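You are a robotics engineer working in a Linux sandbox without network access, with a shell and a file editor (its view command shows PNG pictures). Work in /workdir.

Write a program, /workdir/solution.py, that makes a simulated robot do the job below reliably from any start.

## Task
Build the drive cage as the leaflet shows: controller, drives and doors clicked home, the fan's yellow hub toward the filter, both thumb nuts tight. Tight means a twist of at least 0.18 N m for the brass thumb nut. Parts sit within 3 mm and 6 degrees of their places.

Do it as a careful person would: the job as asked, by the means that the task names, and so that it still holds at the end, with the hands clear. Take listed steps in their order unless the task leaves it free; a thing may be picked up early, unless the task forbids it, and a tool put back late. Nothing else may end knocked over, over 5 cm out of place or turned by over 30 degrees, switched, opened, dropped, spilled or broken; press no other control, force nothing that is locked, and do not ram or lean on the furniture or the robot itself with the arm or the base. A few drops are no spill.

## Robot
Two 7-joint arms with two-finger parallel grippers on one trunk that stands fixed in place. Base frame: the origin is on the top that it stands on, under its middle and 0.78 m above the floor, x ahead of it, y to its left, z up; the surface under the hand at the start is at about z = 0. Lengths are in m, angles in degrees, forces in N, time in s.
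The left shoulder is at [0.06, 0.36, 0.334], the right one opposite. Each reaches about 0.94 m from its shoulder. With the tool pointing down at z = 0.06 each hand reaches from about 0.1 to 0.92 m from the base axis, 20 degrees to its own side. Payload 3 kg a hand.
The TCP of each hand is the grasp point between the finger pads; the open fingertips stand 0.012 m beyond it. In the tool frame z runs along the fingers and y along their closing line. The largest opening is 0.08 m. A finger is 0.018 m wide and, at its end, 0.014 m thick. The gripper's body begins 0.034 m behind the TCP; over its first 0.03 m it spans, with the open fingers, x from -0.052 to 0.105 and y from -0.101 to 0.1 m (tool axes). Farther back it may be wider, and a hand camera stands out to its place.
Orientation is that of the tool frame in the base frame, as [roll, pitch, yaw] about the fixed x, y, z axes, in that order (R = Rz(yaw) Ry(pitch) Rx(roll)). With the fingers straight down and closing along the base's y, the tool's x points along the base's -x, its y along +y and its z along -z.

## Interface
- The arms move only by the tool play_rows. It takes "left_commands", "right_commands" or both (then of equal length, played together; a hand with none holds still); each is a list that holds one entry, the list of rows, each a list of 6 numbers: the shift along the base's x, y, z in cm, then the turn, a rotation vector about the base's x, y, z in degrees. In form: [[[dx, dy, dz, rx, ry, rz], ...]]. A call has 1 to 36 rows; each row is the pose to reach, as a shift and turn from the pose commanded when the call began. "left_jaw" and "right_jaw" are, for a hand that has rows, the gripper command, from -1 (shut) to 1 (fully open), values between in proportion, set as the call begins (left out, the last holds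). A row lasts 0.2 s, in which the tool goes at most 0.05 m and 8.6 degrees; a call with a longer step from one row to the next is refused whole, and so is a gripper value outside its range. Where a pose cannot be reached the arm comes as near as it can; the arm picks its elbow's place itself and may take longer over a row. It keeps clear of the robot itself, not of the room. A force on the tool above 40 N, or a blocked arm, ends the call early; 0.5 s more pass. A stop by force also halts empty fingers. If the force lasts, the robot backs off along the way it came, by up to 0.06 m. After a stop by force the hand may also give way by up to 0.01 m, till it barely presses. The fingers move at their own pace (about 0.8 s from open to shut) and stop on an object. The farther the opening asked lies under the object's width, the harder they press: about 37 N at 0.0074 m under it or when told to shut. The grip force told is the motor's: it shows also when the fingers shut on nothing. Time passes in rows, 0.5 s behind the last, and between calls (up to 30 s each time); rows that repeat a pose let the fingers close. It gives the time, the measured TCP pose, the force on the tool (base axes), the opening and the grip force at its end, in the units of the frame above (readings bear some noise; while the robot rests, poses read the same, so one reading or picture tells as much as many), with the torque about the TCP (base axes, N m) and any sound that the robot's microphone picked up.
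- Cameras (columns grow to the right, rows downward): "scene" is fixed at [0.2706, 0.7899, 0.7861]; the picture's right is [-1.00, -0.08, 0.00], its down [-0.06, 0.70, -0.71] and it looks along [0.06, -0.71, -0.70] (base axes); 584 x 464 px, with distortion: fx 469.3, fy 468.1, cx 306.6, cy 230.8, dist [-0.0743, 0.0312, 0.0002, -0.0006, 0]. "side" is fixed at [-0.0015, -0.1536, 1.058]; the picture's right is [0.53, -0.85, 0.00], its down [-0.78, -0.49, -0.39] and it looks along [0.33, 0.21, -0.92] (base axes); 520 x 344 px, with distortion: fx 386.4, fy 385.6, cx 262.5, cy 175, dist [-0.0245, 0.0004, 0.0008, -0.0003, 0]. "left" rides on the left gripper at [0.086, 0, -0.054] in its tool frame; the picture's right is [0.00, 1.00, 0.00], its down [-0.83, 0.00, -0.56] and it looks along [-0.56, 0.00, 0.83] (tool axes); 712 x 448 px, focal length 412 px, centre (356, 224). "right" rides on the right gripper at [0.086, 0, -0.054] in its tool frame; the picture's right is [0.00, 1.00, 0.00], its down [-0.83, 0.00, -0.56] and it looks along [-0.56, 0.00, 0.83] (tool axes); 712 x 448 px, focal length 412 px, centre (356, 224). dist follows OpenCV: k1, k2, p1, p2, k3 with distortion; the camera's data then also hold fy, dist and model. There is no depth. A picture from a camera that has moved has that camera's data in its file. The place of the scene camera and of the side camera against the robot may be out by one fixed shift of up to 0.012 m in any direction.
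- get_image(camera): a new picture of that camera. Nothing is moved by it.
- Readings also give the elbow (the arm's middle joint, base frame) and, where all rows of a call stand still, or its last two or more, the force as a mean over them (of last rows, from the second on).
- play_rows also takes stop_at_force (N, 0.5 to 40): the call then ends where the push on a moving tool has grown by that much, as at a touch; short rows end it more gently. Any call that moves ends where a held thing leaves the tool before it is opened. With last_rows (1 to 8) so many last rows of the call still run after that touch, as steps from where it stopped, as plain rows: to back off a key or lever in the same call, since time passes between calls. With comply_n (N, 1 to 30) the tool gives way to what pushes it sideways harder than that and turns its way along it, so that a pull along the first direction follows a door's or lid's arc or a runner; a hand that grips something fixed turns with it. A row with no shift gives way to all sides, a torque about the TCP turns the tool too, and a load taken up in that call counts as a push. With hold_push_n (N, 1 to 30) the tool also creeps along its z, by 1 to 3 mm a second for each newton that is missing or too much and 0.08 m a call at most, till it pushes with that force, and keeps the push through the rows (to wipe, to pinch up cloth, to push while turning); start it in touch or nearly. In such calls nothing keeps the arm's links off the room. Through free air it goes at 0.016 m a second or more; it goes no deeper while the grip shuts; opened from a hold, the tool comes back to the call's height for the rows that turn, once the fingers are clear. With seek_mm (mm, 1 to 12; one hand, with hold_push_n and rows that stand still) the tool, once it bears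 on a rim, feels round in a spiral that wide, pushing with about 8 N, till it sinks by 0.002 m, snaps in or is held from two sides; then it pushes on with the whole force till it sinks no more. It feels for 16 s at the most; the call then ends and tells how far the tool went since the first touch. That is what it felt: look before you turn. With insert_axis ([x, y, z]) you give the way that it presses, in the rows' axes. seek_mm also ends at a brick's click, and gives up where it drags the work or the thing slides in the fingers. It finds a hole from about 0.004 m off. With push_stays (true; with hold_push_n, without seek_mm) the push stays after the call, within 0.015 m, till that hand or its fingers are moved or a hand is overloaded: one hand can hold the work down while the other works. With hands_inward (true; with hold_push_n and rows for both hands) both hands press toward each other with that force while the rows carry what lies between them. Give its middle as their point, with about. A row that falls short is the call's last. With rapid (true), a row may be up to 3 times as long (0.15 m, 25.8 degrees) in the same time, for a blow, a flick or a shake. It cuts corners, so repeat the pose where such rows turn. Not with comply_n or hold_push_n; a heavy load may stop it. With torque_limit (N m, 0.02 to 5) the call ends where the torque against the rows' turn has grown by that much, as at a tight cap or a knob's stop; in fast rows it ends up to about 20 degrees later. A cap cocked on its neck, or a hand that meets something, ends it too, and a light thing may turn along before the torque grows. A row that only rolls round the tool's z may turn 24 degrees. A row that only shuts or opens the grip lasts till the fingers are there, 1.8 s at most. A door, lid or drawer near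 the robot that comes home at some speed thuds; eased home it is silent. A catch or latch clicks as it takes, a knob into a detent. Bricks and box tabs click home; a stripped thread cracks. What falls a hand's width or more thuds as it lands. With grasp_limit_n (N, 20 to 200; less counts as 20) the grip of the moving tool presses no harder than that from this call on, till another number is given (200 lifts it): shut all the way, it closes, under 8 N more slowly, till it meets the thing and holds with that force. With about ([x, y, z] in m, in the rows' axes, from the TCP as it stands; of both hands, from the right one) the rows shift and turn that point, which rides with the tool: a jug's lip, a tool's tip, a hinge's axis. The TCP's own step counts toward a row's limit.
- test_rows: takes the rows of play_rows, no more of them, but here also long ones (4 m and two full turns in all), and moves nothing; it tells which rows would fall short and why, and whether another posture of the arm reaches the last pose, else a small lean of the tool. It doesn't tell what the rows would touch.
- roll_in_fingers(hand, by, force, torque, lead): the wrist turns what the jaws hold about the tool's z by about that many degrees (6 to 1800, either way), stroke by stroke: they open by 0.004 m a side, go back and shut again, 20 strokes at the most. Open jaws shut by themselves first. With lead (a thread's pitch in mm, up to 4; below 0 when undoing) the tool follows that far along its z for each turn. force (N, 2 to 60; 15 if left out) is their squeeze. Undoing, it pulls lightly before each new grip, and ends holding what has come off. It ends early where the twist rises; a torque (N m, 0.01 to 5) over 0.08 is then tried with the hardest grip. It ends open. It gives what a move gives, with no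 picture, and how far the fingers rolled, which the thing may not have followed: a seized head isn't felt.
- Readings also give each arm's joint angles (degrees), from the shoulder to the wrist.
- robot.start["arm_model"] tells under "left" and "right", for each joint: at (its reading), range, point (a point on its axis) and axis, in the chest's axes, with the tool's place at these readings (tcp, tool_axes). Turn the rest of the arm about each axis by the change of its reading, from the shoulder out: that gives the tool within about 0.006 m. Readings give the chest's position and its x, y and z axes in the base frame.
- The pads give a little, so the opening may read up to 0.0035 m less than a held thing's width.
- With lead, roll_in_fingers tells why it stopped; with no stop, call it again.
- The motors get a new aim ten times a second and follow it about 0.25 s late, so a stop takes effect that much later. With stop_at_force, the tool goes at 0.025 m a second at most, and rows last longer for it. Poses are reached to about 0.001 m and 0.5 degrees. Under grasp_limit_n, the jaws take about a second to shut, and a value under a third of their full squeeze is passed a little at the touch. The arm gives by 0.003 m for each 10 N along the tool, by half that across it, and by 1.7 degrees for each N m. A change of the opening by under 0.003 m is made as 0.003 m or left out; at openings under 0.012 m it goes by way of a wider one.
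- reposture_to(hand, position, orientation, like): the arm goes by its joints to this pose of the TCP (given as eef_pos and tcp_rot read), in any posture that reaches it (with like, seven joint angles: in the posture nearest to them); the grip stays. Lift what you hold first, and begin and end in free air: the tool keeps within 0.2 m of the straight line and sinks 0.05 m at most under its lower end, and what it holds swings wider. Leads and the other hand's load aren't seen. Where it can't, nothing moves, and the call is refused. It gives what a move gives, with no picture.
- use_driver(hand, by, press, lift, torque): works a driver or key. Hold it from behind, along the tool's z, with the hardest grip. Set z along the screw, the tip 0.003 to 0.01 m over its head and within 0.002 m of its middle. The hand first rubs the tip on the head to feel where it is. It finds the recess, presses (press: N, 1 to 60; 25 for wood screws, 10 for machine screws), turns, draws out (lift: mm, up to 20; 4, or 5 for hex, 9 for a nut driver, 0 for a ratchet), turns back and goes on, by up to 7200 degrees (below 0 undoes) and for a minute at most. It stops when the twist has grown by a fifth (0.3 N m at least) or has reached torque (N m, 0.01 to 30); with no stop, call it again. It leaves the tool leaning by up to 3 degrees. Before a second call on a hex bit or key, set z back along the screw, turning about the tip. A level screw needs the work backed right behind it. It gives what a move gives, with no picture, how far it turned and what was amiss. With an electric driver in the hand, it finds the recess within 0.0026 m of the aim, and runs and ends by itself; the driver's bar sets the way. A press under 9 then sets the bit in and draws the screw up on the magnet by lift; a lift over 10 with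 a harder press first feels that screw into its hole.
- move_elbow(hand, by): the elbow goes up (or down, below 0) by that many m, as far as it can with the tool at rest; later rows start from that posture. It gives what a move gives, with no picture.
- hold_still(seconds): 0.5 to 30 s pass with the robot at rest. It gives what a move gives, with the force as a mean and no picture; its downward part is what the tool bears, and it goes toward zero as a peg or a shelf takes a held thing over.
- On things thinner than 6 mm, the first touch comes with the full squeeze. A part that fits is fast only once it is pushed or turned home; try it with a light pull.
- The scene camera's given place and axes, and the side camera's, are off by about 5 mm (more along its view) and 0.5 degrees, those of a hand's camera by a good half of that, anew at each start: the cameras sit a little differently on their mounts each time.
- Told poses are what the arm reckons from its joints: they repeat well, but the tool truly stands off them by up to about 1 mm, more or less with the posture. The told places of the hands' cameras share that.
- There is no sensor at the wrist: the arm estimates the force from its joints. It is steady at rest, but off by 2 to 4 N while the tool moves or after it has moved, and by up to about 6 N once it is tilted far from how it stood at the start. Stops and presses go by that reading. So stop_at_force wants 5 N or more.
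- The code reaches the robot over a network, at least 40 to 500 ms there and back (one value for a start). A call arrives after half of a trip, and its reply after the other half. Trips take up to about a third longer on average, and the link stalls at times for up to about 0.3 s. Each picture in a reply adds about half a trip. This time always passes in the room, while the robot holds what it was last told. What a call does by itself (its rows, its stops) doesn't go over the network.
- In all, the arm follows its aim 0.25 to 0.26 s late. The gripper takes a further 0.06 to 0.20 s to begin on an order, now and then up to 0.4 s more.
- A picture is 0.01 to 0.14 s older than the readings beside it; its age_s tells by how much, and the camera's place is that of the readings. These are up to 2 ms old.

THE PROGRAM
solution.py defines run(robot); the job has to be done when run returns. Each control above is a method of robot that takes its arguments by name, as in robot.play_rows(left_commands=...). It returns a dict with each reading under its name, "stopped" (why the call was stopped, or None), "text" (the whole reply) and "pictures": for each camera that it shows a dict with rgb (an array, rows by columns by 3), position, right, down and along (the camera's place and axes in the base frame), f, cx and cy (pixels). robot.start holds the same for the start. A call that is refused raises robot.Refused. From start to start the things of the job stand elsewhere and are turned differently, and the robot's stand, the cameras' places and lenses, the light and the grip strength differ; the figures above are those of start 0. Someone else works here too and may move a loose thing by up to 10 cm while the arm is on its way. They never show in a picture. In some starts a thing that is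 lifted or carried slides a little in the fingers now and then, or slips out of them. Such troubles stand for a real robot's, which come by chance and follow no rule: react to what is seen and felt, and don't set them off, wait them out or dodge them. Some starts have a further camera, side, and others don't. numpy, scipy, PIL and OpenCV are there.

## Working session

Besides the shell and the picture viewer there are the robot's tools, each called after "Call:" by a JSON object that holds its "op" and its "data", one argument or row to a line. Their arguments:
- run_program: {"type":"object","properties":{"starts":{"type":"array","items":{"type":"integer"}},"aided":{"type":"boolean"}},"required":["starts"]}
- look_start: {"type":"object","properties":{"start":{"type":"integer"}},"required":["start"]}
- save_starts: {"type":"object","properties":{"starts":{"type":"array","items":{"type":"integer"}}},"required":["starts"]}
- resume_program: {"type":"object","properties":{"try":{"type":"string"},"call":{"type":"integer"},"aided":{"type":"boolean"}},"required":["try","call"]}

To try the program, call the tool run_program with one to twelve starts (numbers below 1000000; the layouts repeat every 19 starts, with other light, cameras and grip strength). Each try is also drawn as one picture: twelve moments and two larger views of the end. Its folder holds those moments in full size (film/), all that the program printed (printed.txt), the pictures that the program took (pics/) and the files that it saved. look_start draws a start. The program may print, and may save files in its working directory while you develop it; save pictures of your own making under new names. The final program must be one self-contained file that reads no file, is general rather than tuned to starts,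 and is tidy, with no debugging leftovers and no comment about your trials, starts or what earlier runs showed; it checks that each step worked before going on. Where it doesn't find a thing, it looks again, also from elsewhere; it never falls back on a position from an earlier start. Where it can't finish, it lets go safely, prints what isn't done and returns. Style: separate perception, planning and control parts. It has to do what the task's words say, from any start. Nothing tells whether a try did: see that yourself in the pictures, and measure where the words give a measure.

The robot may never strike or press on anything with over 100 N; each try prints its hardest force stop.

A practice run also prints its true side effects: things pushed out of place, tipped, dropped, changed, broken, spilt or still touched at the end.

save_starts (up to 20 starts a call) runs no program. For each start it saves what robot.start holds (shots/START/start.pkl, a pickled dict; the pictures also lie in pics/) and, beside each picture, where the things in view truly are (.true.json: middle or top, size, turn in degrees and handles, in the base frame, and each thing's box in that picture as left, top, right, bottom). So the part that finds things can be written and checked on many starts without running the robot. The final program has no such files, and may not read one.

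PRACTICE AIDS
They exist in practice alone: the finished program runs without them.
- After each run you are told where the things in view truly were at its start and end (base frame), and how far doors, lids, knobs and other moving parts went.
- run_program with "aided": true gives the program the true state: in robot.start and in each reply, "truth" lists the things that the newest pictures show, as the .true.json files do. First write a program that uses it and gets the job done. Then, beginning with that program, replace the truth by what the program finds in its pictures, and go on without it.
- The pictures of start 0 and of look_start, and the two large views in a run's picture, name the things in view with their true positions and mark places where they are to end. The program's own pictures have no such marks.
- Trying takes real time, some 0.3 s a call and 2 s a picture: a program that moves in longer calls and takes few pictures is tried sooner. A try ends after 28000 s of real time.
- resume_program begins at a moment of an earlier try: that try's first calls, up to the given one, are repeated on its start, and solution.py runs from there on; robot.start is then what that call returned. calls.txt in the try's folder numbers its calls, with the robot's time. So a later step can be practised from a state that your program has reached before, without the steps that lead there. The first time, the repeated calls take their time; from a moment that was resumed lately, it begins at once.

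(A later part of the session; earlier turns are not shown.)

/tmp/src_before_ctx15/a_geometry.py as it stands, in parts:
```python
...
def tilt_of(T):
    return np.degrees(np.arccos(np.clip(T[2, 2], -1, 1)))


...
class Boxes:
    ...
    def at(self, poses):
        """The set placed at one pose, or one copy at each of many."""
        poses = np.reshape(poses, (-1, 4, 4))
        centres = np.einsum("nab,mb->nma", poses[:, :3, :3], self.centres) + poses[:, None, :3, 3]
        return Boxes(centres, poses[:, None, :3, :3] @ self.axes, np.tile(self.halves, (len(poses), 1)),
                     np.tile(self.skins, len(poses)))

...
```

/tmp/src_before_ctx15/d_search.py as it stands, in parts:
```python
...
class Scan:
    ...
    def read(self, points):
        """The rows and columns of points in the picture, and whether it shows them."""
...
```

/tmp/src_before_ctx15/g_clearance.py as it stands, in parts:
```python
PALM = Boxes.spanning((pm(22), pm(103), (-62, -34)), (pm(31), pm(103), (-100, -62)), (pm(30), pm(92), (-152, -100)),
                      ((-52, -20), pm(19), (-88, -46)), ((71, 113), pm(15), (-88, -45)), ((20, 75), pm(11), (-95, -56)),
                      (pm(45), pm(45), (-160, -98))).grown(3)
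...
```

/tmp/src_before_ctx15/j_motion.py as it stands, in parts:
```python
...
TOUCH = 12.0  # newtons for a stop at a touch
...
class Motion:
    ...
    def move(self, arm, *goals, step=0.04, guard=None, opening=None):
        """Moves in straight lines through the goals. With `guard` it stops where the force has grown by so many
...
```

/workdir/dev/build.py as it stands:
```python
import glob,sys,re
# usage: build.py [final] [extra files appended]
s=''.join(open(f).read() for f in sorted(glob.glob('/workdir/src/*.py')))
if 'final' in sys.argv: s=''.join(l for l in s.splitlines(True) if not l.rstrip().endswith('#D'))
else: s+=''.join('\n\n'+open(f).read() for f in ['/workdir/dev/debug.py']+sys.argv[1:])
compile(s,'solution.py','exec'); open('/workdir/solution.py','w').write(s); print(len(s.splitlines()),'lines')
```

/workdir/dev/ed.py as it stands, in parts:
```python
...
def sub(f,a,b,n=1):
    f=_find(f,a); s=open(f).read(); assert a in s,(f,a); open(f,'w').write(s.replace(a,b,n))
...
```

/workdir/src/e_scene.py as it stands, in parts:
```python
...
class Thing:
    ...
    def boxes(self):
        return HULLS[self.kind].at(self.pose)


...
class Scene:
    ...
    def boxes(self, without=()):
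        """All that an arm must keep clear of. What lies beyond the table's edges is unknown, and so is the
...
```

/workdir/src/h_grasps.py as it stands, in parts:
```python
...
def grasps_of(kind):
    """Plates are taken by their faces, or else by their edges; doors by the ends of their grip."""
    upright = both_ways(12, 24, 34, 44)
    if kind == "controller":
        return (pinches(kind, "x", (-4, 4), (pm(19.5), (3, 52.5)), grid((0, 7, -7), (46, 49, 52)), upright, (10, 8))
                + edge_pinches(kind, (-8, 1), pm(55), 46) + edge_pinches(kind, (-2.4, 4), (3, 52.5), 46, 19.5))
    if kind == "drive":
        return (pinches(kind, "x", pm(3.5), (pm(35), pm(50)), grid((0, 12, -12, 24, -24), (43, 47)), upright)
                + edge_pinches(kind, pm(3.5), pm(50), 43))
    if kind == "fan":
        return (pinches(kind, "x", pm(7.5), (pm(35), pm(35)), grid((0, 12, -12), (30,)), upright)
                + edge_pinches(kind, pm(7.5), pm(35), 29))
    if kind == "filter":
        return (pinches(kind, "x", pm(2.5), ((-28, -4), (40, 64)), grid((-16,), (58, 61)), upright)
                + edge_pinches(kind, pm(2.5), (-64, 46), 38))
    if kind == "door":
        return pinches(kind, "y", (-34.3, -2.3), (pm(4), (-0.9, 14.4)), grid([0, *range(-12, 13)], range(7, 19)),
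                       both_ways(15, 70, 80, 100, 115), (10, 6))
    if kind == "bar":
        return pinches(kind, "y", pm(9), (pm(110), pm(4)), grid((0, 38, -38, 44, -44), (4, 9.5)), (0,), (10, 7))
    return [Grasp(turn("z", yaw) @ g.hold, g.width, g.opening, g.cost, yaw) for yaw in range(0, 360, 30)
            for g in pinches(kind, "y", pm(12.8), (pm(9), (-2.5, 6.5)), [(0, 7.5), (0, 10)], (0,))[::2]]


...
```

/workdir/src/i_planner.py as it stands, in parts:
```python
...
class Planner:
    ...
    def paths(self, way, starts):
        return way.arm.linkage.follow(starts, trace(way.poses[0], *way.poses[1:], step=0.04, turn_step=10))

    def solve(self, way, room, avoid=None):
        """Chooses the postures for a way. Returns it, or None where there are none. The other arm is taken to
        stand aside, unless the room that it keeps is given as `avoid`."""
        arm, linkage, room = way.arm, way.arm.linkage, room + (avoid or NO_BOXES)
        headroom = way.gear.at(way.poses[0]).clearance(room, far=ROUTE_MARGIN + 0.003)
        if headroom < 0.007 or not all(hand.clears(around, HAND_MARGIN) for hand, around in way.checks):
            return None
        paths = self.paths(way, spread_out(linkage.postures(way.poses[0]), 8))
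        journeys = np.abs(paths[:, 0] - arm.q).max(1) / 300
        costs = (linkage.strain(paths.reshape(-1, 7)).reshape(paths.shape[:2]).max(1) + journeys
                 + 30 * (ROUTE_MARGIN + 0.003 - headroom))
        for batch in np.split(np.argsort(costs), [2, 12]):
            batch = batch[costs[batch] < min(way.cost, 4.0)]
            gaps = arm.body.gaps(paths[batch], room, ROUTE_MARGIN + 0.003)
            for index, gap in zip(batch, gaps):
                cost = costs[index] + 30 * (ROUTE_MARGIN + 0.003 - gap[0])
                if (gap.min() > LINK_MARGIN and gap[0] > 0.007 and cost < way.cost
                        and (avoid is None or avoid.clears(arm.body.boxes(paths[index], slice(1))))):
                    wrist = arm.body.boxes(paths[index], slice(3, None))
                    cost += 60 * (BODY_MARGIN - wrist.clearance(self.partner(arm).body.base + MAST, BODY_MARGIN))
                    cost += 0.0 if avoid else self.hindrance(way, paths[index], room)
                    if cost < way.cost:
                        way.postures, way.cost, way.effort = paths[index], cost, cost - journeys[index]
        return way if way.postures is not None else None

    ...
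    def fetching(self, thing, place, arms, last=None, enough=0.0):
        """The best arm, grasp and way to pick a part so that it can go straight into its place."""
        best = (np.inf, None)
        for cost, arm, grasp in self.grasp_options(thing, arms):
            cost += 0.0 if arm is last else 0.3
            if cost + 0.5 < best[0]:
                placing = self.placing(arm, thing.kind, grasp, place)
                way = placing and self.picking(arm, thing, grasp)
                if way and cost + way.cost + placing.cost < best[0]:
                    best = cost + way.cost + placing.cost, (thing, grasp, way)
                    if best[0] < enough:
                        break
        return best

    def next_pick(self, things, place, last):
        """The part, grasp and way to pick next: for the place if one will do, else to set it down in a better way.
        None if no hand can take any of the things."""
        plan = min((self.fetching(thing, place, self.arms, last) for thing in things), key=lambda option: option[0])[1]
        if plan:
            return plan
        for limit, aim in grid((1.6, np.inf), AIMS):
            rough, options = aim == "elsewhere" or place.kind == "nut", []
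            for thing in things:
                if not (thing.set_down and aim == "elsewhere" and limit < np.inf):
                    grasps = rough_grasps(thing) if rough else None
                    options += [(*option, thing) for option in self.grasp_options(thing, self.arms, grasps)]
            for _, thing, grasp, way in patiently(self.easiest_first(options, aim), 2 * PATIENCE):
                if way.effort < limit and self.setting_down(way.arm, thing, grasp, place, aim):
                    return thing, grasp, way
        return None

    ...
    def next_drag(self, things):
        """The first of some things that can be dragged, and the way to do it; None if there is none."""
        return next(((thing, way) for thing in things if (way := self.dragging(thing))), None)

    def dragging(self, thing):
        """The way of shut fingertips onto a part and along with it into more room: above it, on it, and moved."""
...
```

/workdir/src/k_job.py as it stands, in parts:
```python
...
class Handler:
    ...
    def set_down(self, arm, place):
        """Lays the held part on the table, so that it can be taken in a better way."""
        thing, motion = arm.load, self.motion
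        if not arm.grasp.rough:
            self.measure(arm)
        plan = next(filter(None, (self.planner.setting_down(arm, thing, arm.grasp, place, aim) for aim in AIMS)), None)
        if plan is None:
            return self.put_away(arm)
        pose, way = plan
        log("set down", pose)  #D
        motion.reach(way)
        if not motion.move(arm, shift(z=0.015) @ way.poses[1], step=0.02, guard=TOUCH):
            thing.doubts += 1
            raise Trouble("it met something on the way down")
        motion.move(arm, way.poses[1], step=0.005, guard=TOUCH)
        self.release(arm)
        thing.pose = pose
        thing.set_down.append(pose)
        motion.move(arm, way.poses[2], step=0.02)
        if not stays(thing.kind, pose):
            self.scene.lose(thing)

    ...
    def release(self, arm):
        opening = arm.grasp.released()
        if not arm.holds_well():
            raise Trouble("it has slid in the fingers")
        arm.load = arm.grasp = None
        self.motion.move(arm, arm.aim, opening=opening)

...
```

```bash
cd /workdir; sed -n 330,561p src/k_job.py
```

```text
class Job:
    """Takes the parts to their places one after the other."""

    def __init__(self, robot):
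        self.scene, self.arms = Scene(), [Arm(hand, robot.start) for hand in HANDS]
        self.vision, self.planner = Vision(self.scene), Planner(self.scene, self.arms)
        self.motion = Motion(robot, self.arms, self.planner)
        self.surveyor = Surveyor(self.scene, self.vision, self.planner, self.motion)
        self.handler = Handler(self.scene, self.vision, self.planner, self.motion, self.surveyor)
        self.places, self.done, self.clicks_before = leaflet_places(), 0, 0

    def build(self):
        self.survey()
        for place in self.places[self.done:]:
            self.fill(place)
            self.done += 1

    def survey(self):
        """Finds the cage and the parts, beginning anew once after a trouble."""
        if self.scene.surveyed:  #D
            return  #D
        needed = [place.kind for place in self.places]
        try:
            self.surveyor.survey(needed)
        except Trouble as trouble:
            log("TROUBLE", trouble)  #D
            print(f"Looking anew: {trouble}")
            self.handler.recover()
            self.scene.forget()
            self.surveyor.survey(needed)

    def fill(self, place):
        """Gets a part into a place and home, trying anew after each trouble."""
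        self.clicks_before = self.motion.clicks
        for attempt in range(ATTEMPTS):
            try:
                log("=== fill", place.kind, place.pose[0, 3] / MM)  #D
                if attempt:
                    self.handler.recover()
                for _ in range(12):
                    if self.scene.occupant(place):
                        return self.seat(self.scene.occupant(place))
                    self.advance(place)
                raise Trouble("no hand gets a good hold of it")
            except Trouble as trouble:
                log("TROUBLE", trouble)  #D
                print(f"{place.kind}: {trouble}")
        raise Trouble(f"the {place.kind} doesn't go into its place")

    def advance(self, place):
        """Takes the next step toward filling a place."""
        arm = next((arm for arm in self.arms if arm.load), None)
        loose = [thing for thing in self.scene.of_kind(place.kind) if thing.place is None]
        loose = [thing for thing in loose if not thing.boxes().clears(self.scene.cage.boxes(), 0.003)] or loose
        if arm and not arm.holds_well():
            raise Trouble("it has slid in the fingers")
        if arm and self.planner.placing(arm, place.kind, arm.grasp, place):
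            self.insert(arm, place)
        elif arm:
            self.handler.set_down(arm, place)
        elif self.scene.lost:
            self.surveyor.find_again(self.scene.lost[0], self.places[self.done:])
        elif unsure := [thing for thing in loose if rivals_of(thing) and not thing.facing_known]:
            self.surveyor.settle_facing(unsure[0])
        elif plan := self.planner.next_drag(t for t in loose if t.dead_ends > 2 and t.kind in ("door", "nut")):
            self.handler.drag(*plan)
        elif plan := self.planner.next_pick(loose, place, self.handler.last_arm):
            self.handler.pick(*plan)
        elif plan := self.planner.next_drag(thing for thing in loose if thing.inspected):
            self.handler.drag(*plan)
        else:
            self.surveyor.inspect_around(loose)
            raise Trouble("no hand can take it as it lies")

    def insert(self, arm, place):
        """Lines the held part up over its place, lowers it into the cage and lets go."""
        thing, motion, handler = arm.load, self.motion, self.handler
        motion.reach(way := self.planner.placing(arm, place.kind, arm.grasp, place))
        view = motion.reach_any(self.planner.observings(way, place), may_disturb=False)
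        observer = view and view.arm
        log(" observer", observer and observer.tool)  #D
        seated = self.scene.cage.pose @ place.pose @ way.symmetry
        hover = shift(z=place.entry + HOVER) @ seated
        handler.measure(arm, observer)
        way = self.planner.placing(arm, place.kind, arm.grasp, place, [way.symmetry])
        if way is None or gap_between(arm.aim, way.poses[0])[1] > 15:
            return
        if not (motion.move(arm, way.poses[0], guard=TOUCH + 6)
                and motion.move(arm, way.poses[1], step=0.015, guard=TOUCH)):
            thing.doubts += 1
            raise Trouble("it met something over the cage")
        for _ in range(3):
            if handler.measure(arm, observer, anew=False) < 0.5:
                handler.measure(arm, observer)
            corners = thing.shape.corners
            miss = np.linalg.norm(carry(thing.pose, corners) - carry(hover, corners), axis=1).max()
            log(" miss", miss / MM, inverse(hover) @ thing.pose)  #D
            rise = self.planner.lowest_rise(arm, arm.grasp, place, seated)
            if rise is None or miss > 0.02:
                return motion.rise(arm)
            motion.move(arm, hover @ arm.grasp.hold, step=0.012, guard=TOUCH)
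            if miss < 2.5 * MM:
                break
        self.lower(arm, place, seated, rise)
        if place.kind == "nut":
            return self.start_nut(arm, place)
        handler.release(arm)
        thing.pose, thing.place = seated, place
        motion.move(arm, shift(z=0.02) @ arm.aim, step=0.01)
        motion.move(arm, raised(arm.aim, arm.gear()))

    def lower(self, arm, place, seated, rise):
        """Lowers the held part into its place, to a height over its seat. Where it catches, it is tried a little
        to either side; once in its mouth it gets a firmer push. A door that is well in its mouth slides in alone."""
        push, over, offsets = TOUCH, MM * place.clicks, np.array([0, -1, -2, 1, 0]) * arm.side * MM
        for attempt, aside in enumerate(offsets):
            home = seated @ shift(x=aside) @ arm.grasp.hold
            if attempt:
                self.motion.move(arm, shift(z=arm.tool[2, 3] - home[2, 3] + 2 * MM) @ home, step=0.005)
            self.motion.move(arm, shift(z=rise + over) @ home, step=0.005, guard=push)
            height = arm.load.pose[2, 3] - seated[2, 3]
            log(" lowered", height / MM, rise / MM, aside / MM, arm.force)  #D
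            if height < rise + 2.5 * MM or attempt and place.kind == "door" and height < place.entry - 1.8 * MM:
                return
            if height < place.entry - 0.7 * MM:
                push, over = PUSHES[0], 0.0 if rise > MM else -4 * MM
        arm.load.doubts += 1
        raise Trouble("it caught on the way in")

    def seat(self, thing):
        """Gets a part that is in its place all the way home; one that sticks out is to be taken out again."""
        felt = np.inf
        for attempt in range(4):
            rise = self.surveyor.height_over_seat(thing)
            if self.is_home(thing, rise, felt, attempt):
                return
            if thing.kind == "nut":
                self.tighten(thing, rise)
            elif attempt < 3:
                felt = self.press(thing, rise)
        if thing.kind == "door" or thing.kind != "nut" and rise > 2 * CLICKED:
            thing.pose, thing.place = shift(z=rise) @ thing.pose, None
        raise Trouble("it doesn't go home")

    def is_home(self, thing, seen, felt, presses):
        """Judges by a part's click or twist, and by how far over its seat it was seen and felt. A part that should
        click and hasn't been heard to must have stayed on its seat under the hardest pushes."""
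        if thing.tight or thing.place.clicks and self.motion.clicks > self.clicks_before:
            return min(seen, felt) < CLICKED and seen < 2 * CLICKED
        if thing.place.clicks:
            return presses > 1 and felt < 0.8 * SEATED and seen < CLICKED
        return thing.kind != "nut" and min(seen, felt) < SEATED and seen < 2 * CLICKED

    def press(self, thing, rise):
        """Presses on a part with the shut fingertips, harder until it clicks. Returns how far over its seat they
        felt it; infinite if they didn't."""
        motion = self.motion
        way = self.planner.pressing(thing, rise, self.handler.last_arm)
        if way is None:
            raise Trouble("no hand can press it")
        arm, (above, touch, home) = way.arm, way.poses
        motion.reach(way)
        motion.set_fingers(arm, 0.0)
        motion.move(arm, shift(z=0.006) @ touch, step=0.01, guard=TOUCH)
        for push in PUSHES if thing.place.clicks else (TOUCH,):
            motion.move(arm, shift(z=-0.016) @ home, step=0.001, guard=push)
            felt = arm.tool[2, 3] - home[2, 3]
            log(" pressed", push, felt / MM, arm.force, motion.clicks - self.clicks_before)  #D
            motion.move(arm, shift(z=0.005) @ arm.aim)
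            if motion.clicks > self.clicks_before:
                break
        motion.move(arm, shift(z=0.02) @ touch, step=0.02)
        motion.move(arm, above)
        return felt if felt > -CLICKED else np.inf

    def start_nut(self, arm, place):
        """Turns the held nut onto the thread of its stud."""
        thing, motion = arm.load, self.motion
        if not arm.holds_well():
            raise Trouble("it has left the fingers")
        arm.load = arm.grasp = None
        thing.pose, thing.place = self.scene.cage.pose @ place.pose, place
        motion.screw(arm, 540)
        motion.move(arm, shift(z=0.03) @ arm.aim, step=0.01, opening=NUT_OPENING)
        motion.move(arm, raised(arm.aim, arm.gear()))

    def tighten(self, thing, rise):
        """Runs a started nut down until its twist rises, and measures the twist again on a new grip."""
        motion = self.motion
        way = self.planner.screwing(thing, rise, self.handler.last_arm)
        if way is None:
            raise Trouble("no hand can turn it")
        arm = way.arm
        motion.reach(way)
        motion.set_fingers(arm, NUT_OPENING)
        if not motion.move(arm, way.poses[1], step=0.01, guard=TOUCH):
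            raise Trouble("the fingers met something")
        for turns in np.diff(np.r_[np.arange(0, rise / MM / NUT_LEAD + 1.4, 2.5), rise / MM / NUT_LEAD + 1.5]):
            if motion.screw(arm, 360 * turns):
                break
        thing.tight = any(motion.wrench(arm, share * NUT_TWIST) for share in (1.0, 0.9, 0.8, 0.8))
        motion.move(arm, shift(z=0.03) @ arm.aim, step=0.01)
        motion.move(arm, raised(arm.aim, arm.gear()))

    def finish(self):
        """Sets down what is still held, and takes both hands clear."""
        for _ in range(3):
            try:
                self.handler.recover()
                for arm in self.arms:
                    if arm.load:
                        self.handler.put_away(arm)
                for arm in self.arms:
                    self.motion.park(arm)
                return
            except Trouble as trouble:
                print(f"Clearing up: {trouble}")


def run(robot):
    job = Job(robot)
    log_begin(job, robot)  #D
    try:
        job.build()
        print("The drive cage is built.")
    except Trouble as trouble:
        print(f"Stopped: {trouble}")
        print("Not done:", ", ".join(place.kind for place in job.places[job.done:]))
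    finally:
        job.finish()
```

```bash
cd /workdir; cat src/e_scene.py
```

```text
# --- What is known of the table.

def hull_boxes(kind):
    """The room that a thing takes up."""
    if kind == "cage":
        walls = [wall for s in (-1, 1) for wall in ((pm(106), (30.8 * s, 40.2 * s), (0, RIM)),
                                                    ((93 * s, 106 * s), pm(40), (0, RIM)))]
        return Boxes.spanning((pm(106), pm(40.2), (0, 100)), (pm(124), pm(52), (0, 13)), *walls, *[
            span for x, y in STUDS for span in (((x - 6.5, x + 6.5), (y - 9, y + 9), (RIM, POST_TOP)),
                                                ((x - 3, x + 3), (y - 3, y + 3), (RIM, STUD_TOP)))])
    if kind == "drive":
        return Boxes.spanning((pm(3.5), pm(35), pm(50)))
    if kind == "leaflet":
        return (Boxes.spanning((pm(212), (-30, 4), (0, 303))).at(shift(y=-0.093) @ turn("x", -28.4) @ turn("z", 180))
                + Boxes.spanning((pm(212), (-40, 100), (0, 90)), (pm(212), (20, 100), (90, 200))))
    return Boxes.around(SHAPES[kind])


HULLS = {kind: hull_boxes(kind) for kind in SHAPES}
MAST = (Boxes.spanning((pm(52), pm(52), (-20, 52)), (pm(53), pm(38), (30, 90)), (pm(25), pm(25), (95, 900)),
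                       rounding=15)
        + Boxes.spanning(((-85, 77), pm(28), (78, 116)), rounding=8))
LEAST_MERIT = 0.16  # a match that is borne out by less than this is no find


class Thing:
    """Something on the table. `place` is set once it sits in the cage."""

    def __init__(self, kind, pose, merit=1.0):
        self.kind, self.shape, self.pose, self.merit, self.place = kind, SHAPES[kind], pose, merit, None
        self.facing_known = self.tight = self.hard_to_see = self.inspected = False
        self.tries, self.doubts = [], 0  # the grasps that failed on it, and the troubles since it was picked
        self.set_down, self.dead_ends = [], 0  # the poses in which it was laid down, and the times no route led to it

    def boxes(self):
        return HULLS[self.kind].at(self.pose)


def refine(kind, pose, sights, radii=(6, 3, 2)):
    """Fits the pose of something that rests on the table."""
    if kind not in PARTS:
        wider = () if kind == "cage" else (3 * radii[0], 2 * radii[0])
        return fit_pose(SHAPES[kind], pose, sights, (15, 15, 0.3, 0.1, 0.1, 5), radii=wider + radii)
    lean = 2.5 if kind in ("door", "nut") else 1
    return fit_pose(SHAPES[kind], pose, sights, (6, 6, 3, lean, lean, 6), radii=radii)


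def stances_near(kind, pose):
    """The poses close to a given one in which a part is exactly in a stance, on the table or on a rest."""
    for stance in STANCES[kind]:
        level = pose @ inverse(stance.pose)
        base = min(stance.bases, key=lambda height: abs(pose[2, 3] - stance.pose[2, 3] - height))
        if tilt_of(level) < (30 if kind == "door" else 15) and abs(pose[2, 3] - stance.pose[2, 3] - base) < 12 * MM:
            mark = carry(level, stance.mark) - carry(turn("z", heading(level)), stance.mark)
            yield stance.placed(*mark[:2], base, heading(level))


def stays(kind, pose):
    """Whether a part that is let go in a pose keeps it."""
    return any(gap_between(pose, exact)[1] < 3 for exact in stances_near(kind, pose))


def settle(kind, pose, sights, radii):
    """The best fit of a loose part near a pose. One that has it exactly in a stance is preferred."""
    def exact(near):
        starts = [*stances_near(kind, near), *(stances_near(kind, near @ turn("y", 180)) if kind == "nut" else ())]
        return max((fit_pose(SHAPES[kind], start, sights, (5, 5, 0.1, 0.2, 0.2, 5), radii) for start in starts),
                   key=lambda fit: fit.support - 0.04 * (gap_between(near, fit.pose)[1] > 90), default=None)

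    best, allowance = exact(pose), 0.1 if kind in ("door", "nut") else 0.2
    if best and best.support > 0.8:
        return best
    free = refine(kind, pose, sights, radii)
    best = max(filter(None, (best, exact(free.pose))), key=lambda fit: fit.support, default=None)
    return best if best and best.support > free.support - allowance else free


def table_extent(scans, middle, limits):
    """The x and y ranges of the table around a point of it: as far as the scans show its grey."""
    axes = [np.arange(low, high, 0.005) for low, high in limits]
    x, y = np.meshgrid(*axes, indexing="ij")
    grey, gold, known = np.zeros(x.shape), np.zeros(x.shape), np.zeros(x.shape, bool)
    for scan in scans:
        at, seen = scan.read(np.stack([x, y, np.zeros(x.shape)], -1))
        grey = np.maximum(grey, seen * scan.tint(at, TINTS.index("table")))
        gold, known = np.maximum(gold, seen * scan.tint(at, TINTS.index("gold"))), known | seen
    extent = []
    for axis, band in ((0, np.abs(y - middle[1]) < 0.4), (1, np.abs(x - middle[0]) < 0.25)):
        count = (known & band).sum(1 - axis)
        fence = (axis == 1) & ((gold * band).sum(1 - axis) > 0.18 * count)
        off = (count > 20) & (((grey * band).sum(1 - axis) < 0.35 * count) | fence)
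        edges, (low, high) = axes[axis][off], limits[axis]
        extent.append((edges[edges < middle[axis] - 0.2].max(initial=low) + 0.025,
                       edges[edges > middle[axis] + 0.2].min(initial=high) - 0.025))
    return extent


def clutter(scans, extent, known):
    """Points of the table that no scan shows bare, and that the room of the known things doesn't account for."""
    x, y = np.meshgrid(*[np.arange(low, high, 0.005) for low, high in extent], indexing="ij")
    points, bare = np.stack([x, y, np.zeros(x.shape)], -1), np.zeros(x.shape)
    for scan in scans:
        at, seen = scan.read(points)
        bare = np.maximum(bare, seen * scan.tint(at, TINTS.index("table")))
    points = points[::3, ::3][ndimage.binary_opening(bare < 0.3, np.ones((3, 3)))[::3, ::3]]
    return points[Boxes.dots(points).clearances(known) > 0.02]


def sights_of(point, scans):
    """The sights of the few nearest scans that show a point."""
    showing = [scan.sight for scan in scans if scan.sight.picture.shows(
        scan.sight.picture.project(carry(scan.to_camera, point)), -20)]
    return sorted(showing, key=lambda sight: np.linalg.norm(sight.camera[:3, 3] - point))[:6] or [scans[0].sight]


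def find(kind, scans, region, occupied, count=1):
    """The best matches for a kind of thing in a region, each as (merit, pose). None lies in `occupied` room."""
    base, shape, candidates = 0.0 if kind in ("cage", "leaflet") else 0.008, SHAPES[kind], []
    more = {"fan": 20, "filter": 8}.get(kind, 3)  # these have no telling colour
    for index, stance in enumerate(STANCES[kind]):
        usual = index == 0 or kind == "door"
        candidates += [(score * (1.0 if usual else 0.85), pose)
                       for score, pose in stance.search(scans, region, base, occupied, count + (more if usual else 1))
                       if HULLS[kind].at(pose).clearance(occupied) > -5 * MM]
    fitted, found = [], []
    for score, pose in sorted(candidates, key=lambda c: -c[0])[:4 + more + 5 * count]:
        sights = sights_of(carry(pose, shape.centre), scans)
        fit = refine(kind, pose, sights)
        if 0.3 < fit.support < 0.7 and shape.radius < 0.1:
            fit = max([fit] + [refine(kind, swivelled(pose, yaw), sights) for yaw in (-8, 8)], key=lambda f: f.support)
        fitted.append((score * fit.support * fit.count / (fit.count + 0.12 * len(shape.points)), fit.pose))
    for merit, pose in sorted(fitted, key=lambda c: -c[0]):
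        if len(found) < count and merit > LEAST_MERIT and HULLS[kind].at(pose).clearance(occupied) > -3 * MM:
            found.append((merit, pose))
            occupied = occupied + HULLS[kind].grown(6 if kind == "drive" else 0).at(pose)
    return found


def rivals_of(thing):
    """The poses in which a plate has much the same outline and look, but is the wrong way round."""
    lying, middle = int(tilt_of(thing.pose) > 45), shift(x=thing.shape.solids[0].centre[0])
    axes = {"controller": "z" + "xy" * lying, "drive": "y" * lying, "fan": "z"}.get(thing.kind, "")
    return [thing.pose @ middle @ turn(axis, 180) @ inverse(middle) for axis in axes]


def colour_evidence(shape, pose, rival, sights):
    """How many pixels speak for a pose by their hue, and how many for its rival."""
    def chroma(rgb):
        level = rgb.mean(1, keepdims=True)
        return (rgb - level) / (level + 8)

    votes = []
    for sight in sights:
        picture = sight.picture
        corners = picture.project(carry(inverse(sight.camera) @ pose, shape.corners))
        low, high = (np.clip(c, 0, picture.size).astype(int) for c in (corners.min(0), corners.max(0)))
        pixels = np.stack(np.meshgrid(np.arange(low[0], high[0], 2), np.arange(low[1], high[1], 2)), -1).reshape(-1, 2)
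        (_, body, _, ours), (_, rival_body, _, theirs) = (sight.render([(shape, p)] + sight.others, pixels)
                                                          for p in (pose, rival))
        rgb = picture.rgb[pixels[:, 1], pixels[:, 0]]
        ours, theirs, seen = chroma(ours), chroma(theirs), chroma(rgb)
        glare = (rgb.mean(1) > 120) & (np.linalg.norm(seen, axis=1) < 0.4)
        telling = (body == 0) & (rival_body == 0) & (np.linalg.norm(ours - theirs, axis=1) > 0.4) & ~glare
        votes += list(np.sum((seen - 0.4 * (ours + theirs)) * (ours - theirs), 1)[telling] > 0)
    return sum(votes), len(votes) - sum(votes)


class Scene:
    """The things on the table, as far as they have been seen."""

    def __init__(self):
        self.forget()

    def forget(self):
        self.things, self.lost, self.dragged_from = [], [], []
        self.extent = ((-0.05, 0.85), (-0.72, 0.75))
        self.surveyed, self.clutter = False, np.zeros((0, 3))

    def of_kind(self, kind):
        return [thing for thing in self.things if thing.kind == kind]

    @property
    def cage(self):
        return self.of_kind("cage")[0]

    def parts(self):
        return [thing for thing in self.things if thing.kind in PARTS]

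    def next_to(self, things):
        """The other loose parts that lie close to some things."""
        room = sum((thing.boxes() for thing in things), NO_BOXES)
        return [t for t in self.parts() if t not in things and t.place is None and not t.boxes().clears(room, 0.04)]

    def occupant(self, place):
        return next((thing for thing in self.things if thing.place is place), None)

    def lose(self, thing):
        self.things.remove(thing)
        self.lost.append(thing)

    def landing(self, thing):
        """Where a thing would be if it came straight down: on the cage, or just over the table."""
        on_cage = not Boxes.dots(np.r_[thing.pose[:2, 3], 0.05][None]).clears(self.cage.boxes())
        return shift(z=min(0.0, (RIM if on_cage else 12) * MM - thing.boxes().bottom())) @ thing.pose

    def solid_room(self, without=()):
        """The room that no other part can be in."""
        solid = [thing for thing in self.things if thing not in without and not thing.kind.endswith("rest")]
        return sum((thing.boxes() for thing in solid), MAST.grown(-10))

    def boxes(self, without=()):
        """All that an arm must keep clear of. What lies beyond the table's edges is unknown, and so is the
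        table itself before it has been surveyed."""
        (_, far), (right, left) = np.array(self.extent) / MM
        right = min(right - 150, -560) if self.surveyed else -560
        room = Boxes.spanning((pm(2000), pm(2000), (-200, -0.6 if self.surveyed else 170)),
                              (pm(2000), (right - 500, right), pm(2000)), (pm(2000), (left + 150, 2000), (0, 200)),
                              ((far + 60, 2000), pm(2000), (0, 500)), ((-2000, -300), pm(2000), pm(2000)))
        if not self.of_kind("leaflet"):
            room = room + Boxes.spanning(((520, 1000), pm(2000), (0, 270)))
        return sum((thing.boxes() for thing in self.things if thing not in without), room + MAST)
```

```bash
cd /workdir; sed -n 1,110p src/j_motion.py
```

```text
# ======================================================================================
# Control
# ======================================================================================

EMPTY_GAP = 0.0004  # shut fingers with nothing between them read less than this
TOUCH = 12.0  # newtons for a stop at a touch
NUT_TWIST, NUT_LEAD = 0.3, 1.0  # N m and mm


class Trouble(Exception):
    """A step didn't go as planned."""


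class NoWay(Trouble):
    """An arm finds no route, or can't follow a straight line."""


class Refusal(Trouble):
    """The robot refused a call, and nothing has moved."""


def nearest_rotation(matrix):
    left, _, right = np.linalg.svd(np.asarray(matrix, float))
    return left @ right


def row_between(start, pose):
    """A row for play_rows: the shift in centimetres and the rotation vector in degrees."""
    spin = rotation_vector(pose[:3, :3] @ start[:3, :3].T)
    return np.r_[100 * (pose - start)[:3, 3], np.degrees(spin)].tolist()


def camera_axes(data):
    return nearest_rotation(np.c_[data["right"], data["down"], data["along"]])


class Arm:
    """The state of one arm. `aim` is the commanded pose, `tool` the measured one, and `haven` the last one that a
    route led to."""

    def __init__(self, hand, start):
        self.hand, self.load, self.grasp, self.opening = hand, None, None, 0.08
        chest = frame(start["chest position"], nearest_rotation(np.transpose(start["chest axes"])))
        self.linkage = Linkage(start["arm_model"][hand], chest)
        self.body = ArmBody(self.linkage)
        self.side = np.sign(self.linkage.shoulder[1])
        self.read(start)
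        self.aim = self.haven = self.tool
        camera = start["pictures"][hand]
        self.mount = inverse(self.tool) @ frame(camera["position"], camera_axes(camera))

    def read(self, reply):
        def value(name):
            return np.array(reply[f"{self.hand}_{name}"], float)

        self.q, self.gap = value("joint angles"), float(value("finger_gap"))
        self.force = value("force")  #D
        self.tool = frame(value("eef_pos"), Rotation.from_euler("xyz", value("tcp_rot"), degrees=True).as_matrix())
        if self.load:
            self.load.pose = self.tool @ inverse(self.grasp.hold)

    def take(self, thing, grasp):
        """Notes that the fingers hold a thing where it now is."""
        thing.doubts *= thing is self.load
        self.load, self.grasp = thing, copy.copy(grasp)
        self.grasp.hold = inverse(thing.pose) @ self.tool

    def gear(self):
        """The hand and what it holds, in the tool frame."""
        held = HULLS[self.load.kind].at(inverse(self.grasp.hold)) if self.load else NO_BOXES
        return hand_boxes(self.gap) + held

    def boxes(self):
        return self.body.boxes(self.q) + self.gear().at(self.tool)

    def holds_well(self):
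        return self.grasp.fits(self.gap)


class Motion:
    """Moves the arms and takes their pictures."""

    def __init__(self, robot, arms, planner):
        self.robot, self.arms, self.planner = robot, arms, planner
        self.clicks = 0

    def call(self, control, **arguments):
        log_before()  #D
        try:
            reply = getattr(self.robot, control)(**arguments)
        except self.robot.Refused as refusal:
            raise Refusal(f"the robot refused {control}: {refusal}") from refusal
        for arm in self.arms:
            arm.read(reply)
        self.clicks += any(sound in str(reply.get("heard")) for sound in ("snap", "click"))
        log_reply(control, reply)  #D
        return reply

    def snap(self, arm):
        reply = self.robot.get_image(camera=arm.hand)
        data = reply["pictures"][arm.hand]
        other = self.planner.partner(arm)
        tool = frame(arm.tool[:3, 3], camera_axes(data) @ arm.mount[:3, :3].T)
        fingers = fingers_shape(arm.gap)
        around = MAST + arm.body.base + other.body.base + arm.body.boxes(arm.q, slice(3)) + other.boxes()
        picture = Picture(data, arm.hand, tool, arm.gap,
                          [(fingers, tool), (fingers_shape(other.gap), other.tool), (PALM_SHAPE, other.tool)],
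                          [carry(tool, solid.corners) for solid in fingers.solids] + list(around.corners()))
```

```bash
cd /workdir; cat src/g_clearance.py; cat dev/ed.py; cat dev/par.sh
```

```text
PALM = Boxes.spanning((pm(22), pm(103), (-62, -34)), (pm(31), pm(103), (-100, -62)), (pm(30), pm(92), (-152, -100)),
                      ((-52, -20), pm(19), (-88, -46)), ((71, 113), pm(15), (-88, -45)), ((20, 75), pm(11), (-95, -56)),
                      (pm(45), pm(45), (-160, -98))).grown(3)


def finger_boxes(opening):
    face = opening / MM / 2
    return Boxes.spanning(*[(pm(width), (s * (face + inner), s * (face + outer)), span) for s in (-1, 1)
                            for width, inner, outer, span in ((9.2, 0, 14, (-6.5, 12.2)), (10, 2, 17, (-11, -6.5)),
                                                              (10.5, 2, 21.5, (-17, -11)), (10.5, 2, 26, (-36, -17)))])


def hand_boxes(opening):
    return PALM + finger_boxes(opening)


ROLLING = Boxes.spanning((pm(110), pm(110), (-100, -34)))  # the room that the hand sweeps as it rolls
PALM_SHAPE = Shape([Solid(corners / MM, "finger", plain=True) for corners in PALM.grown(-2).corners()])


class ArmBody:
    """The links of an arm as boxes, each with its margin."""

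    def __init__(self, linkage):
        self.linkage = linkage
        points, axes = linkage.points, linkage.axes
        upward = axes[2] * np.sign(axes[2] @ (points[3] - points[0]))
        forward = axes[4] * np.sign(axes[4] @ (points[4] - points[3]))
        inward = -axes[5] * np.sign(points[0, 1])  # the arms are mirror images, and each forearm bulges inward
        along = linkage.tool[:3, 2]
        knuckle = points[6] + along * ((points[4] - points[6]) @ along)

        def link(index, origin, y, z, rounding, *spans):
            pose = frame(origin, np.c_[np.cross(y, z), y, z])
            return index, Boxes.spanning(*spans, rounding=rounding).grown(8).at(pose)

        self.links = [
            link(0, points[0], axes[1], UP, 35, (pm(56), pm(130), pm(56)), (pm(56), pm(105), (-140, 0))),
            link(2, points[0], axes[3], upward, 45, (pm(56), pm(56), (100, 330))),
            link(2, points[3], axes[3], upward, 35, (pm(56), pm(112), pm(56))),
            link(4, points[4], axes[5], forward, 45, (pm(56), pm(56), (-410, -150))),
            link(4, points[4], inward, forward, 25, (pm(46), (-10, 130), (-220, 48))),
            link(5, points[4], axes[5], along, 15, (pm(46), pm(52), pm(48))),
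            link(5, knuckle, axes[5], along, 25, (pm(45), pm(45), (-84, 70)))]
        x, y = points[0, :2] / MM
        self.base = (Boxes.spanning(((x - 160, x + 75), (y - 97, y + 97), (-30, 65)), rounding=20)
                     + Boxes.spanning(((x - 130, x + 62), (y - 62, y + 62), (0, 160)),
                                      ((x - 60, x + 60), (y - 60, y + 60), (0, 395)), rounding=50)).grown(3)

    def placed(self, q, which):
        turns, shifts = self.linkage.links(q)
        poses = np.tile(np.eye(4), turns.shape[:2] + (1, 1))
        poses[..., :3, :3], poses[..., :3, 3] = turns, shifts
        return [boxes.at(poses[:, index]) for index, boxes in self.links[which]]

    def boxes(self, q, which=slice(None)):
        return sum(self.placed(q, which), NO_BOXES)

    def gaps(self, paths, room, far):
        """For each posture of some paths, the gap between the links beyond the shoulder and the room."""
        return np.min([boxes.clearances(room, far) for boxes in self.placed(paths.reshape(-1, 7), slice(1, None))],
                      axis=0).reshape(paths.shape[:2])
import glob
def _find(f,a):
    if '/' in f: return f
    hits=[x for x in sorted(glob.glob('/workdir/src/*.py')) if a in open(x).read()]
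    own=[x for x in hits if x.split('/')[-1].startswith(f)]
    assert own or len(hits)==1,(f,a,hits)
    return (own or hits)[0]
def sub(f,a,b,n=1):
    f=_find(f,a); s=open(f).read(); assert a in s,(f,a); open(f,'w').write(s.replace(a,b,n))
def between(f,a,b,new):
    f=_find(f,a); s=open(f).read(); i=s.index(a); j=s.index(b,i+1) if b else len(s); open(f,'w').write(s[:i]+new+s[j:])
#!/bin/bash
# par.sh case...: the harness on two cores
export OMP_NUM_THREADS=1
printf '%s\n' "$@" | xargs -P 2 -n 1 timeout ${TO:-500} python3 /workdir/dev/sim.py
```

```bash
cd /workdir; cat > /tmp/e1.py <<'EOF'
exec(open('/workdir/dev/ed.py').read())
sub('h_', '(3, 52.5), 46, 19.5))', '(3, 52.5), 46, 18))')
sub('e_scene', '''        self.set_down, self.dead_ends = [], 0  # the poses in which it was laid down, and the times no route led to it
''', '''        self.set_down, self.dead_ends = [], 0  # the poses in which it was laid down, and the times no route led to it
        self.misfits = []  # the arms and families of the grasps that had to lay it down
''')
sub('i_', '''            if cost + 0.5 < best[0]:
''', '''            if cost + 0.5 < best[0] and thing.misfits.count((arm, grasp.family)) < 2:
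''')
sub('i_', '''        plan = min((self.fetching(thing, place, self.arms, last) for thing in things), key=lambda option: option[0])[1]
        if plan:
''', '''        options = [self.fetching(thing, place, self.arms, last) for thing in things]
        if plan := min(options, key=lambda option: option[0], default=(np.inf, None))[1]:
''')
sub('i_', '''        """The first of some things that can be dragged, and the way to do it; None if there is none."""
        return next(((thing, way) for thing in things if (way := self.dragging(thing))), None)
''', '''        """The first of some things that can be dragged without toppling, and the way to do it; None if none can."""
        lying = (thing for thing in things if thing.kind in ("door", "nut") or tilt_of(thing.pose) > 20)
        return next(((thing, way) for thing in lying if (way := self.dragging(thing))), None)
''')
sub('i_', '''wrist = arm.body.boxes(paths[index], slice(3, None))
''', '''wrist = arm.body.boxes(paths[index], slice(3, None)) + PALM.at(way.poses)
''')
sub('k_', '''        motion.move(arm, way.poses[1], step=0.005, guard=TOUCH)
        self.release(arm)
        thing.pose = pose
''', '''        motion.move(arm, way.poses[1], step=0.005, guard=TOUCH)
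        thing.misfits.append((arm, arm.grasp.family))
        self.release(arm)
        thing.pose = pose
''')
EOF
python3 /tmp/e1.py; grep -n "def at" -A12 src/a_geometry.py | head -40; grep -n "misfits\|set_down" src/*.py dev/debug.py dev/sim*.py dev/lib.py | head -30; ls runs 2>/dev/null | tail -3; ls
```

```text
233:    def at(self, poses):
234-        """The set placed at one pose, or one copy at each of many."""
235-        poses = np.reshape(poses, (-1, 4, 4))
236-        centres = np.einsum("nab,mb->nma", poses[:, :3, :3], self.centres) + poses[:, None, :3, 3]
237-        return Boxes(centres, poses[:, None, :3, :3] @ self.axes, np.tile(self.halves, (len(poses), 1)),
238-                     np.tile(self.skins, len(poses)))
239-
240-    def corners(self):
241-        signs, outer = np.array(grid(*[pm(1)] * 3)), self.halves + self.skins[:, None]
242-        return self.centres[:, None] + (signs * outer[:, None]) @ self.axes.transpose(0, 2, 1)
243-
244-    def bounds(self):
245-        """The lowest and the highest x, y and z of each box."""
src/e_scene.py:35:        self.set_down, self.dead_ends = [], 0  # the poses in which it was laid down, and the times no route led to it
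src/e_scene.py:36:        self.misfits = []  # the arms and families of the grasps that had to lay it down
src/i_planner.py:359:            if cost + 0.5 < best[0] and thing.misfits.count((arm, grasp.family)) < 2:
src/i_planner.py:377:                if not (thing.set_down and aim == "elsewhere" and limit < np.inf):
src/i_planner.py:449:                        np.all(np.array(gap_between(pose, former)) < (0.05, 45)) for former in thing.set_down)
src/k_job.py:159:                found.tries, found.set_down, found.hard_to_see = lost.tries, lost.set_down, True
src/k_job.py:261:    def set_down(self, arm, place):
src/k_job.py:276:        thing.misfits.append((arm, arm.grasp.family))
src/k_job.py:279:        thing.set_down.append(pose)
src/k_job.py:392:            self.handler.set_down(arm, place)
dev/debug.py:22:        t = Thing(kind, pose, merit); t.place = None if place is None else j.places[place]; t.__dict__.update({k: v for k, v in more.items() if k != "set_down"}); j.scene.things.append(t)
051_start82
051_start88
051_start96
dev
pics
runs
shots
solution.py
src
start0
v
```

```bash
cd /workdir; sed -i 's/^DROP_PLACES = .*/DROP_PLACES = ((0, -1), (1, -1))/' dev/x_flat.py; python3 dev/build.py dev/x_flat.py; python3 -c "import ast;ast.parse(open('solution.py').read())"; ls runs | grep 051
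```

```text
3212 lines
051_start104
051_start70
051_start72
051_start76
051_start82
051_start88
051_start96
```

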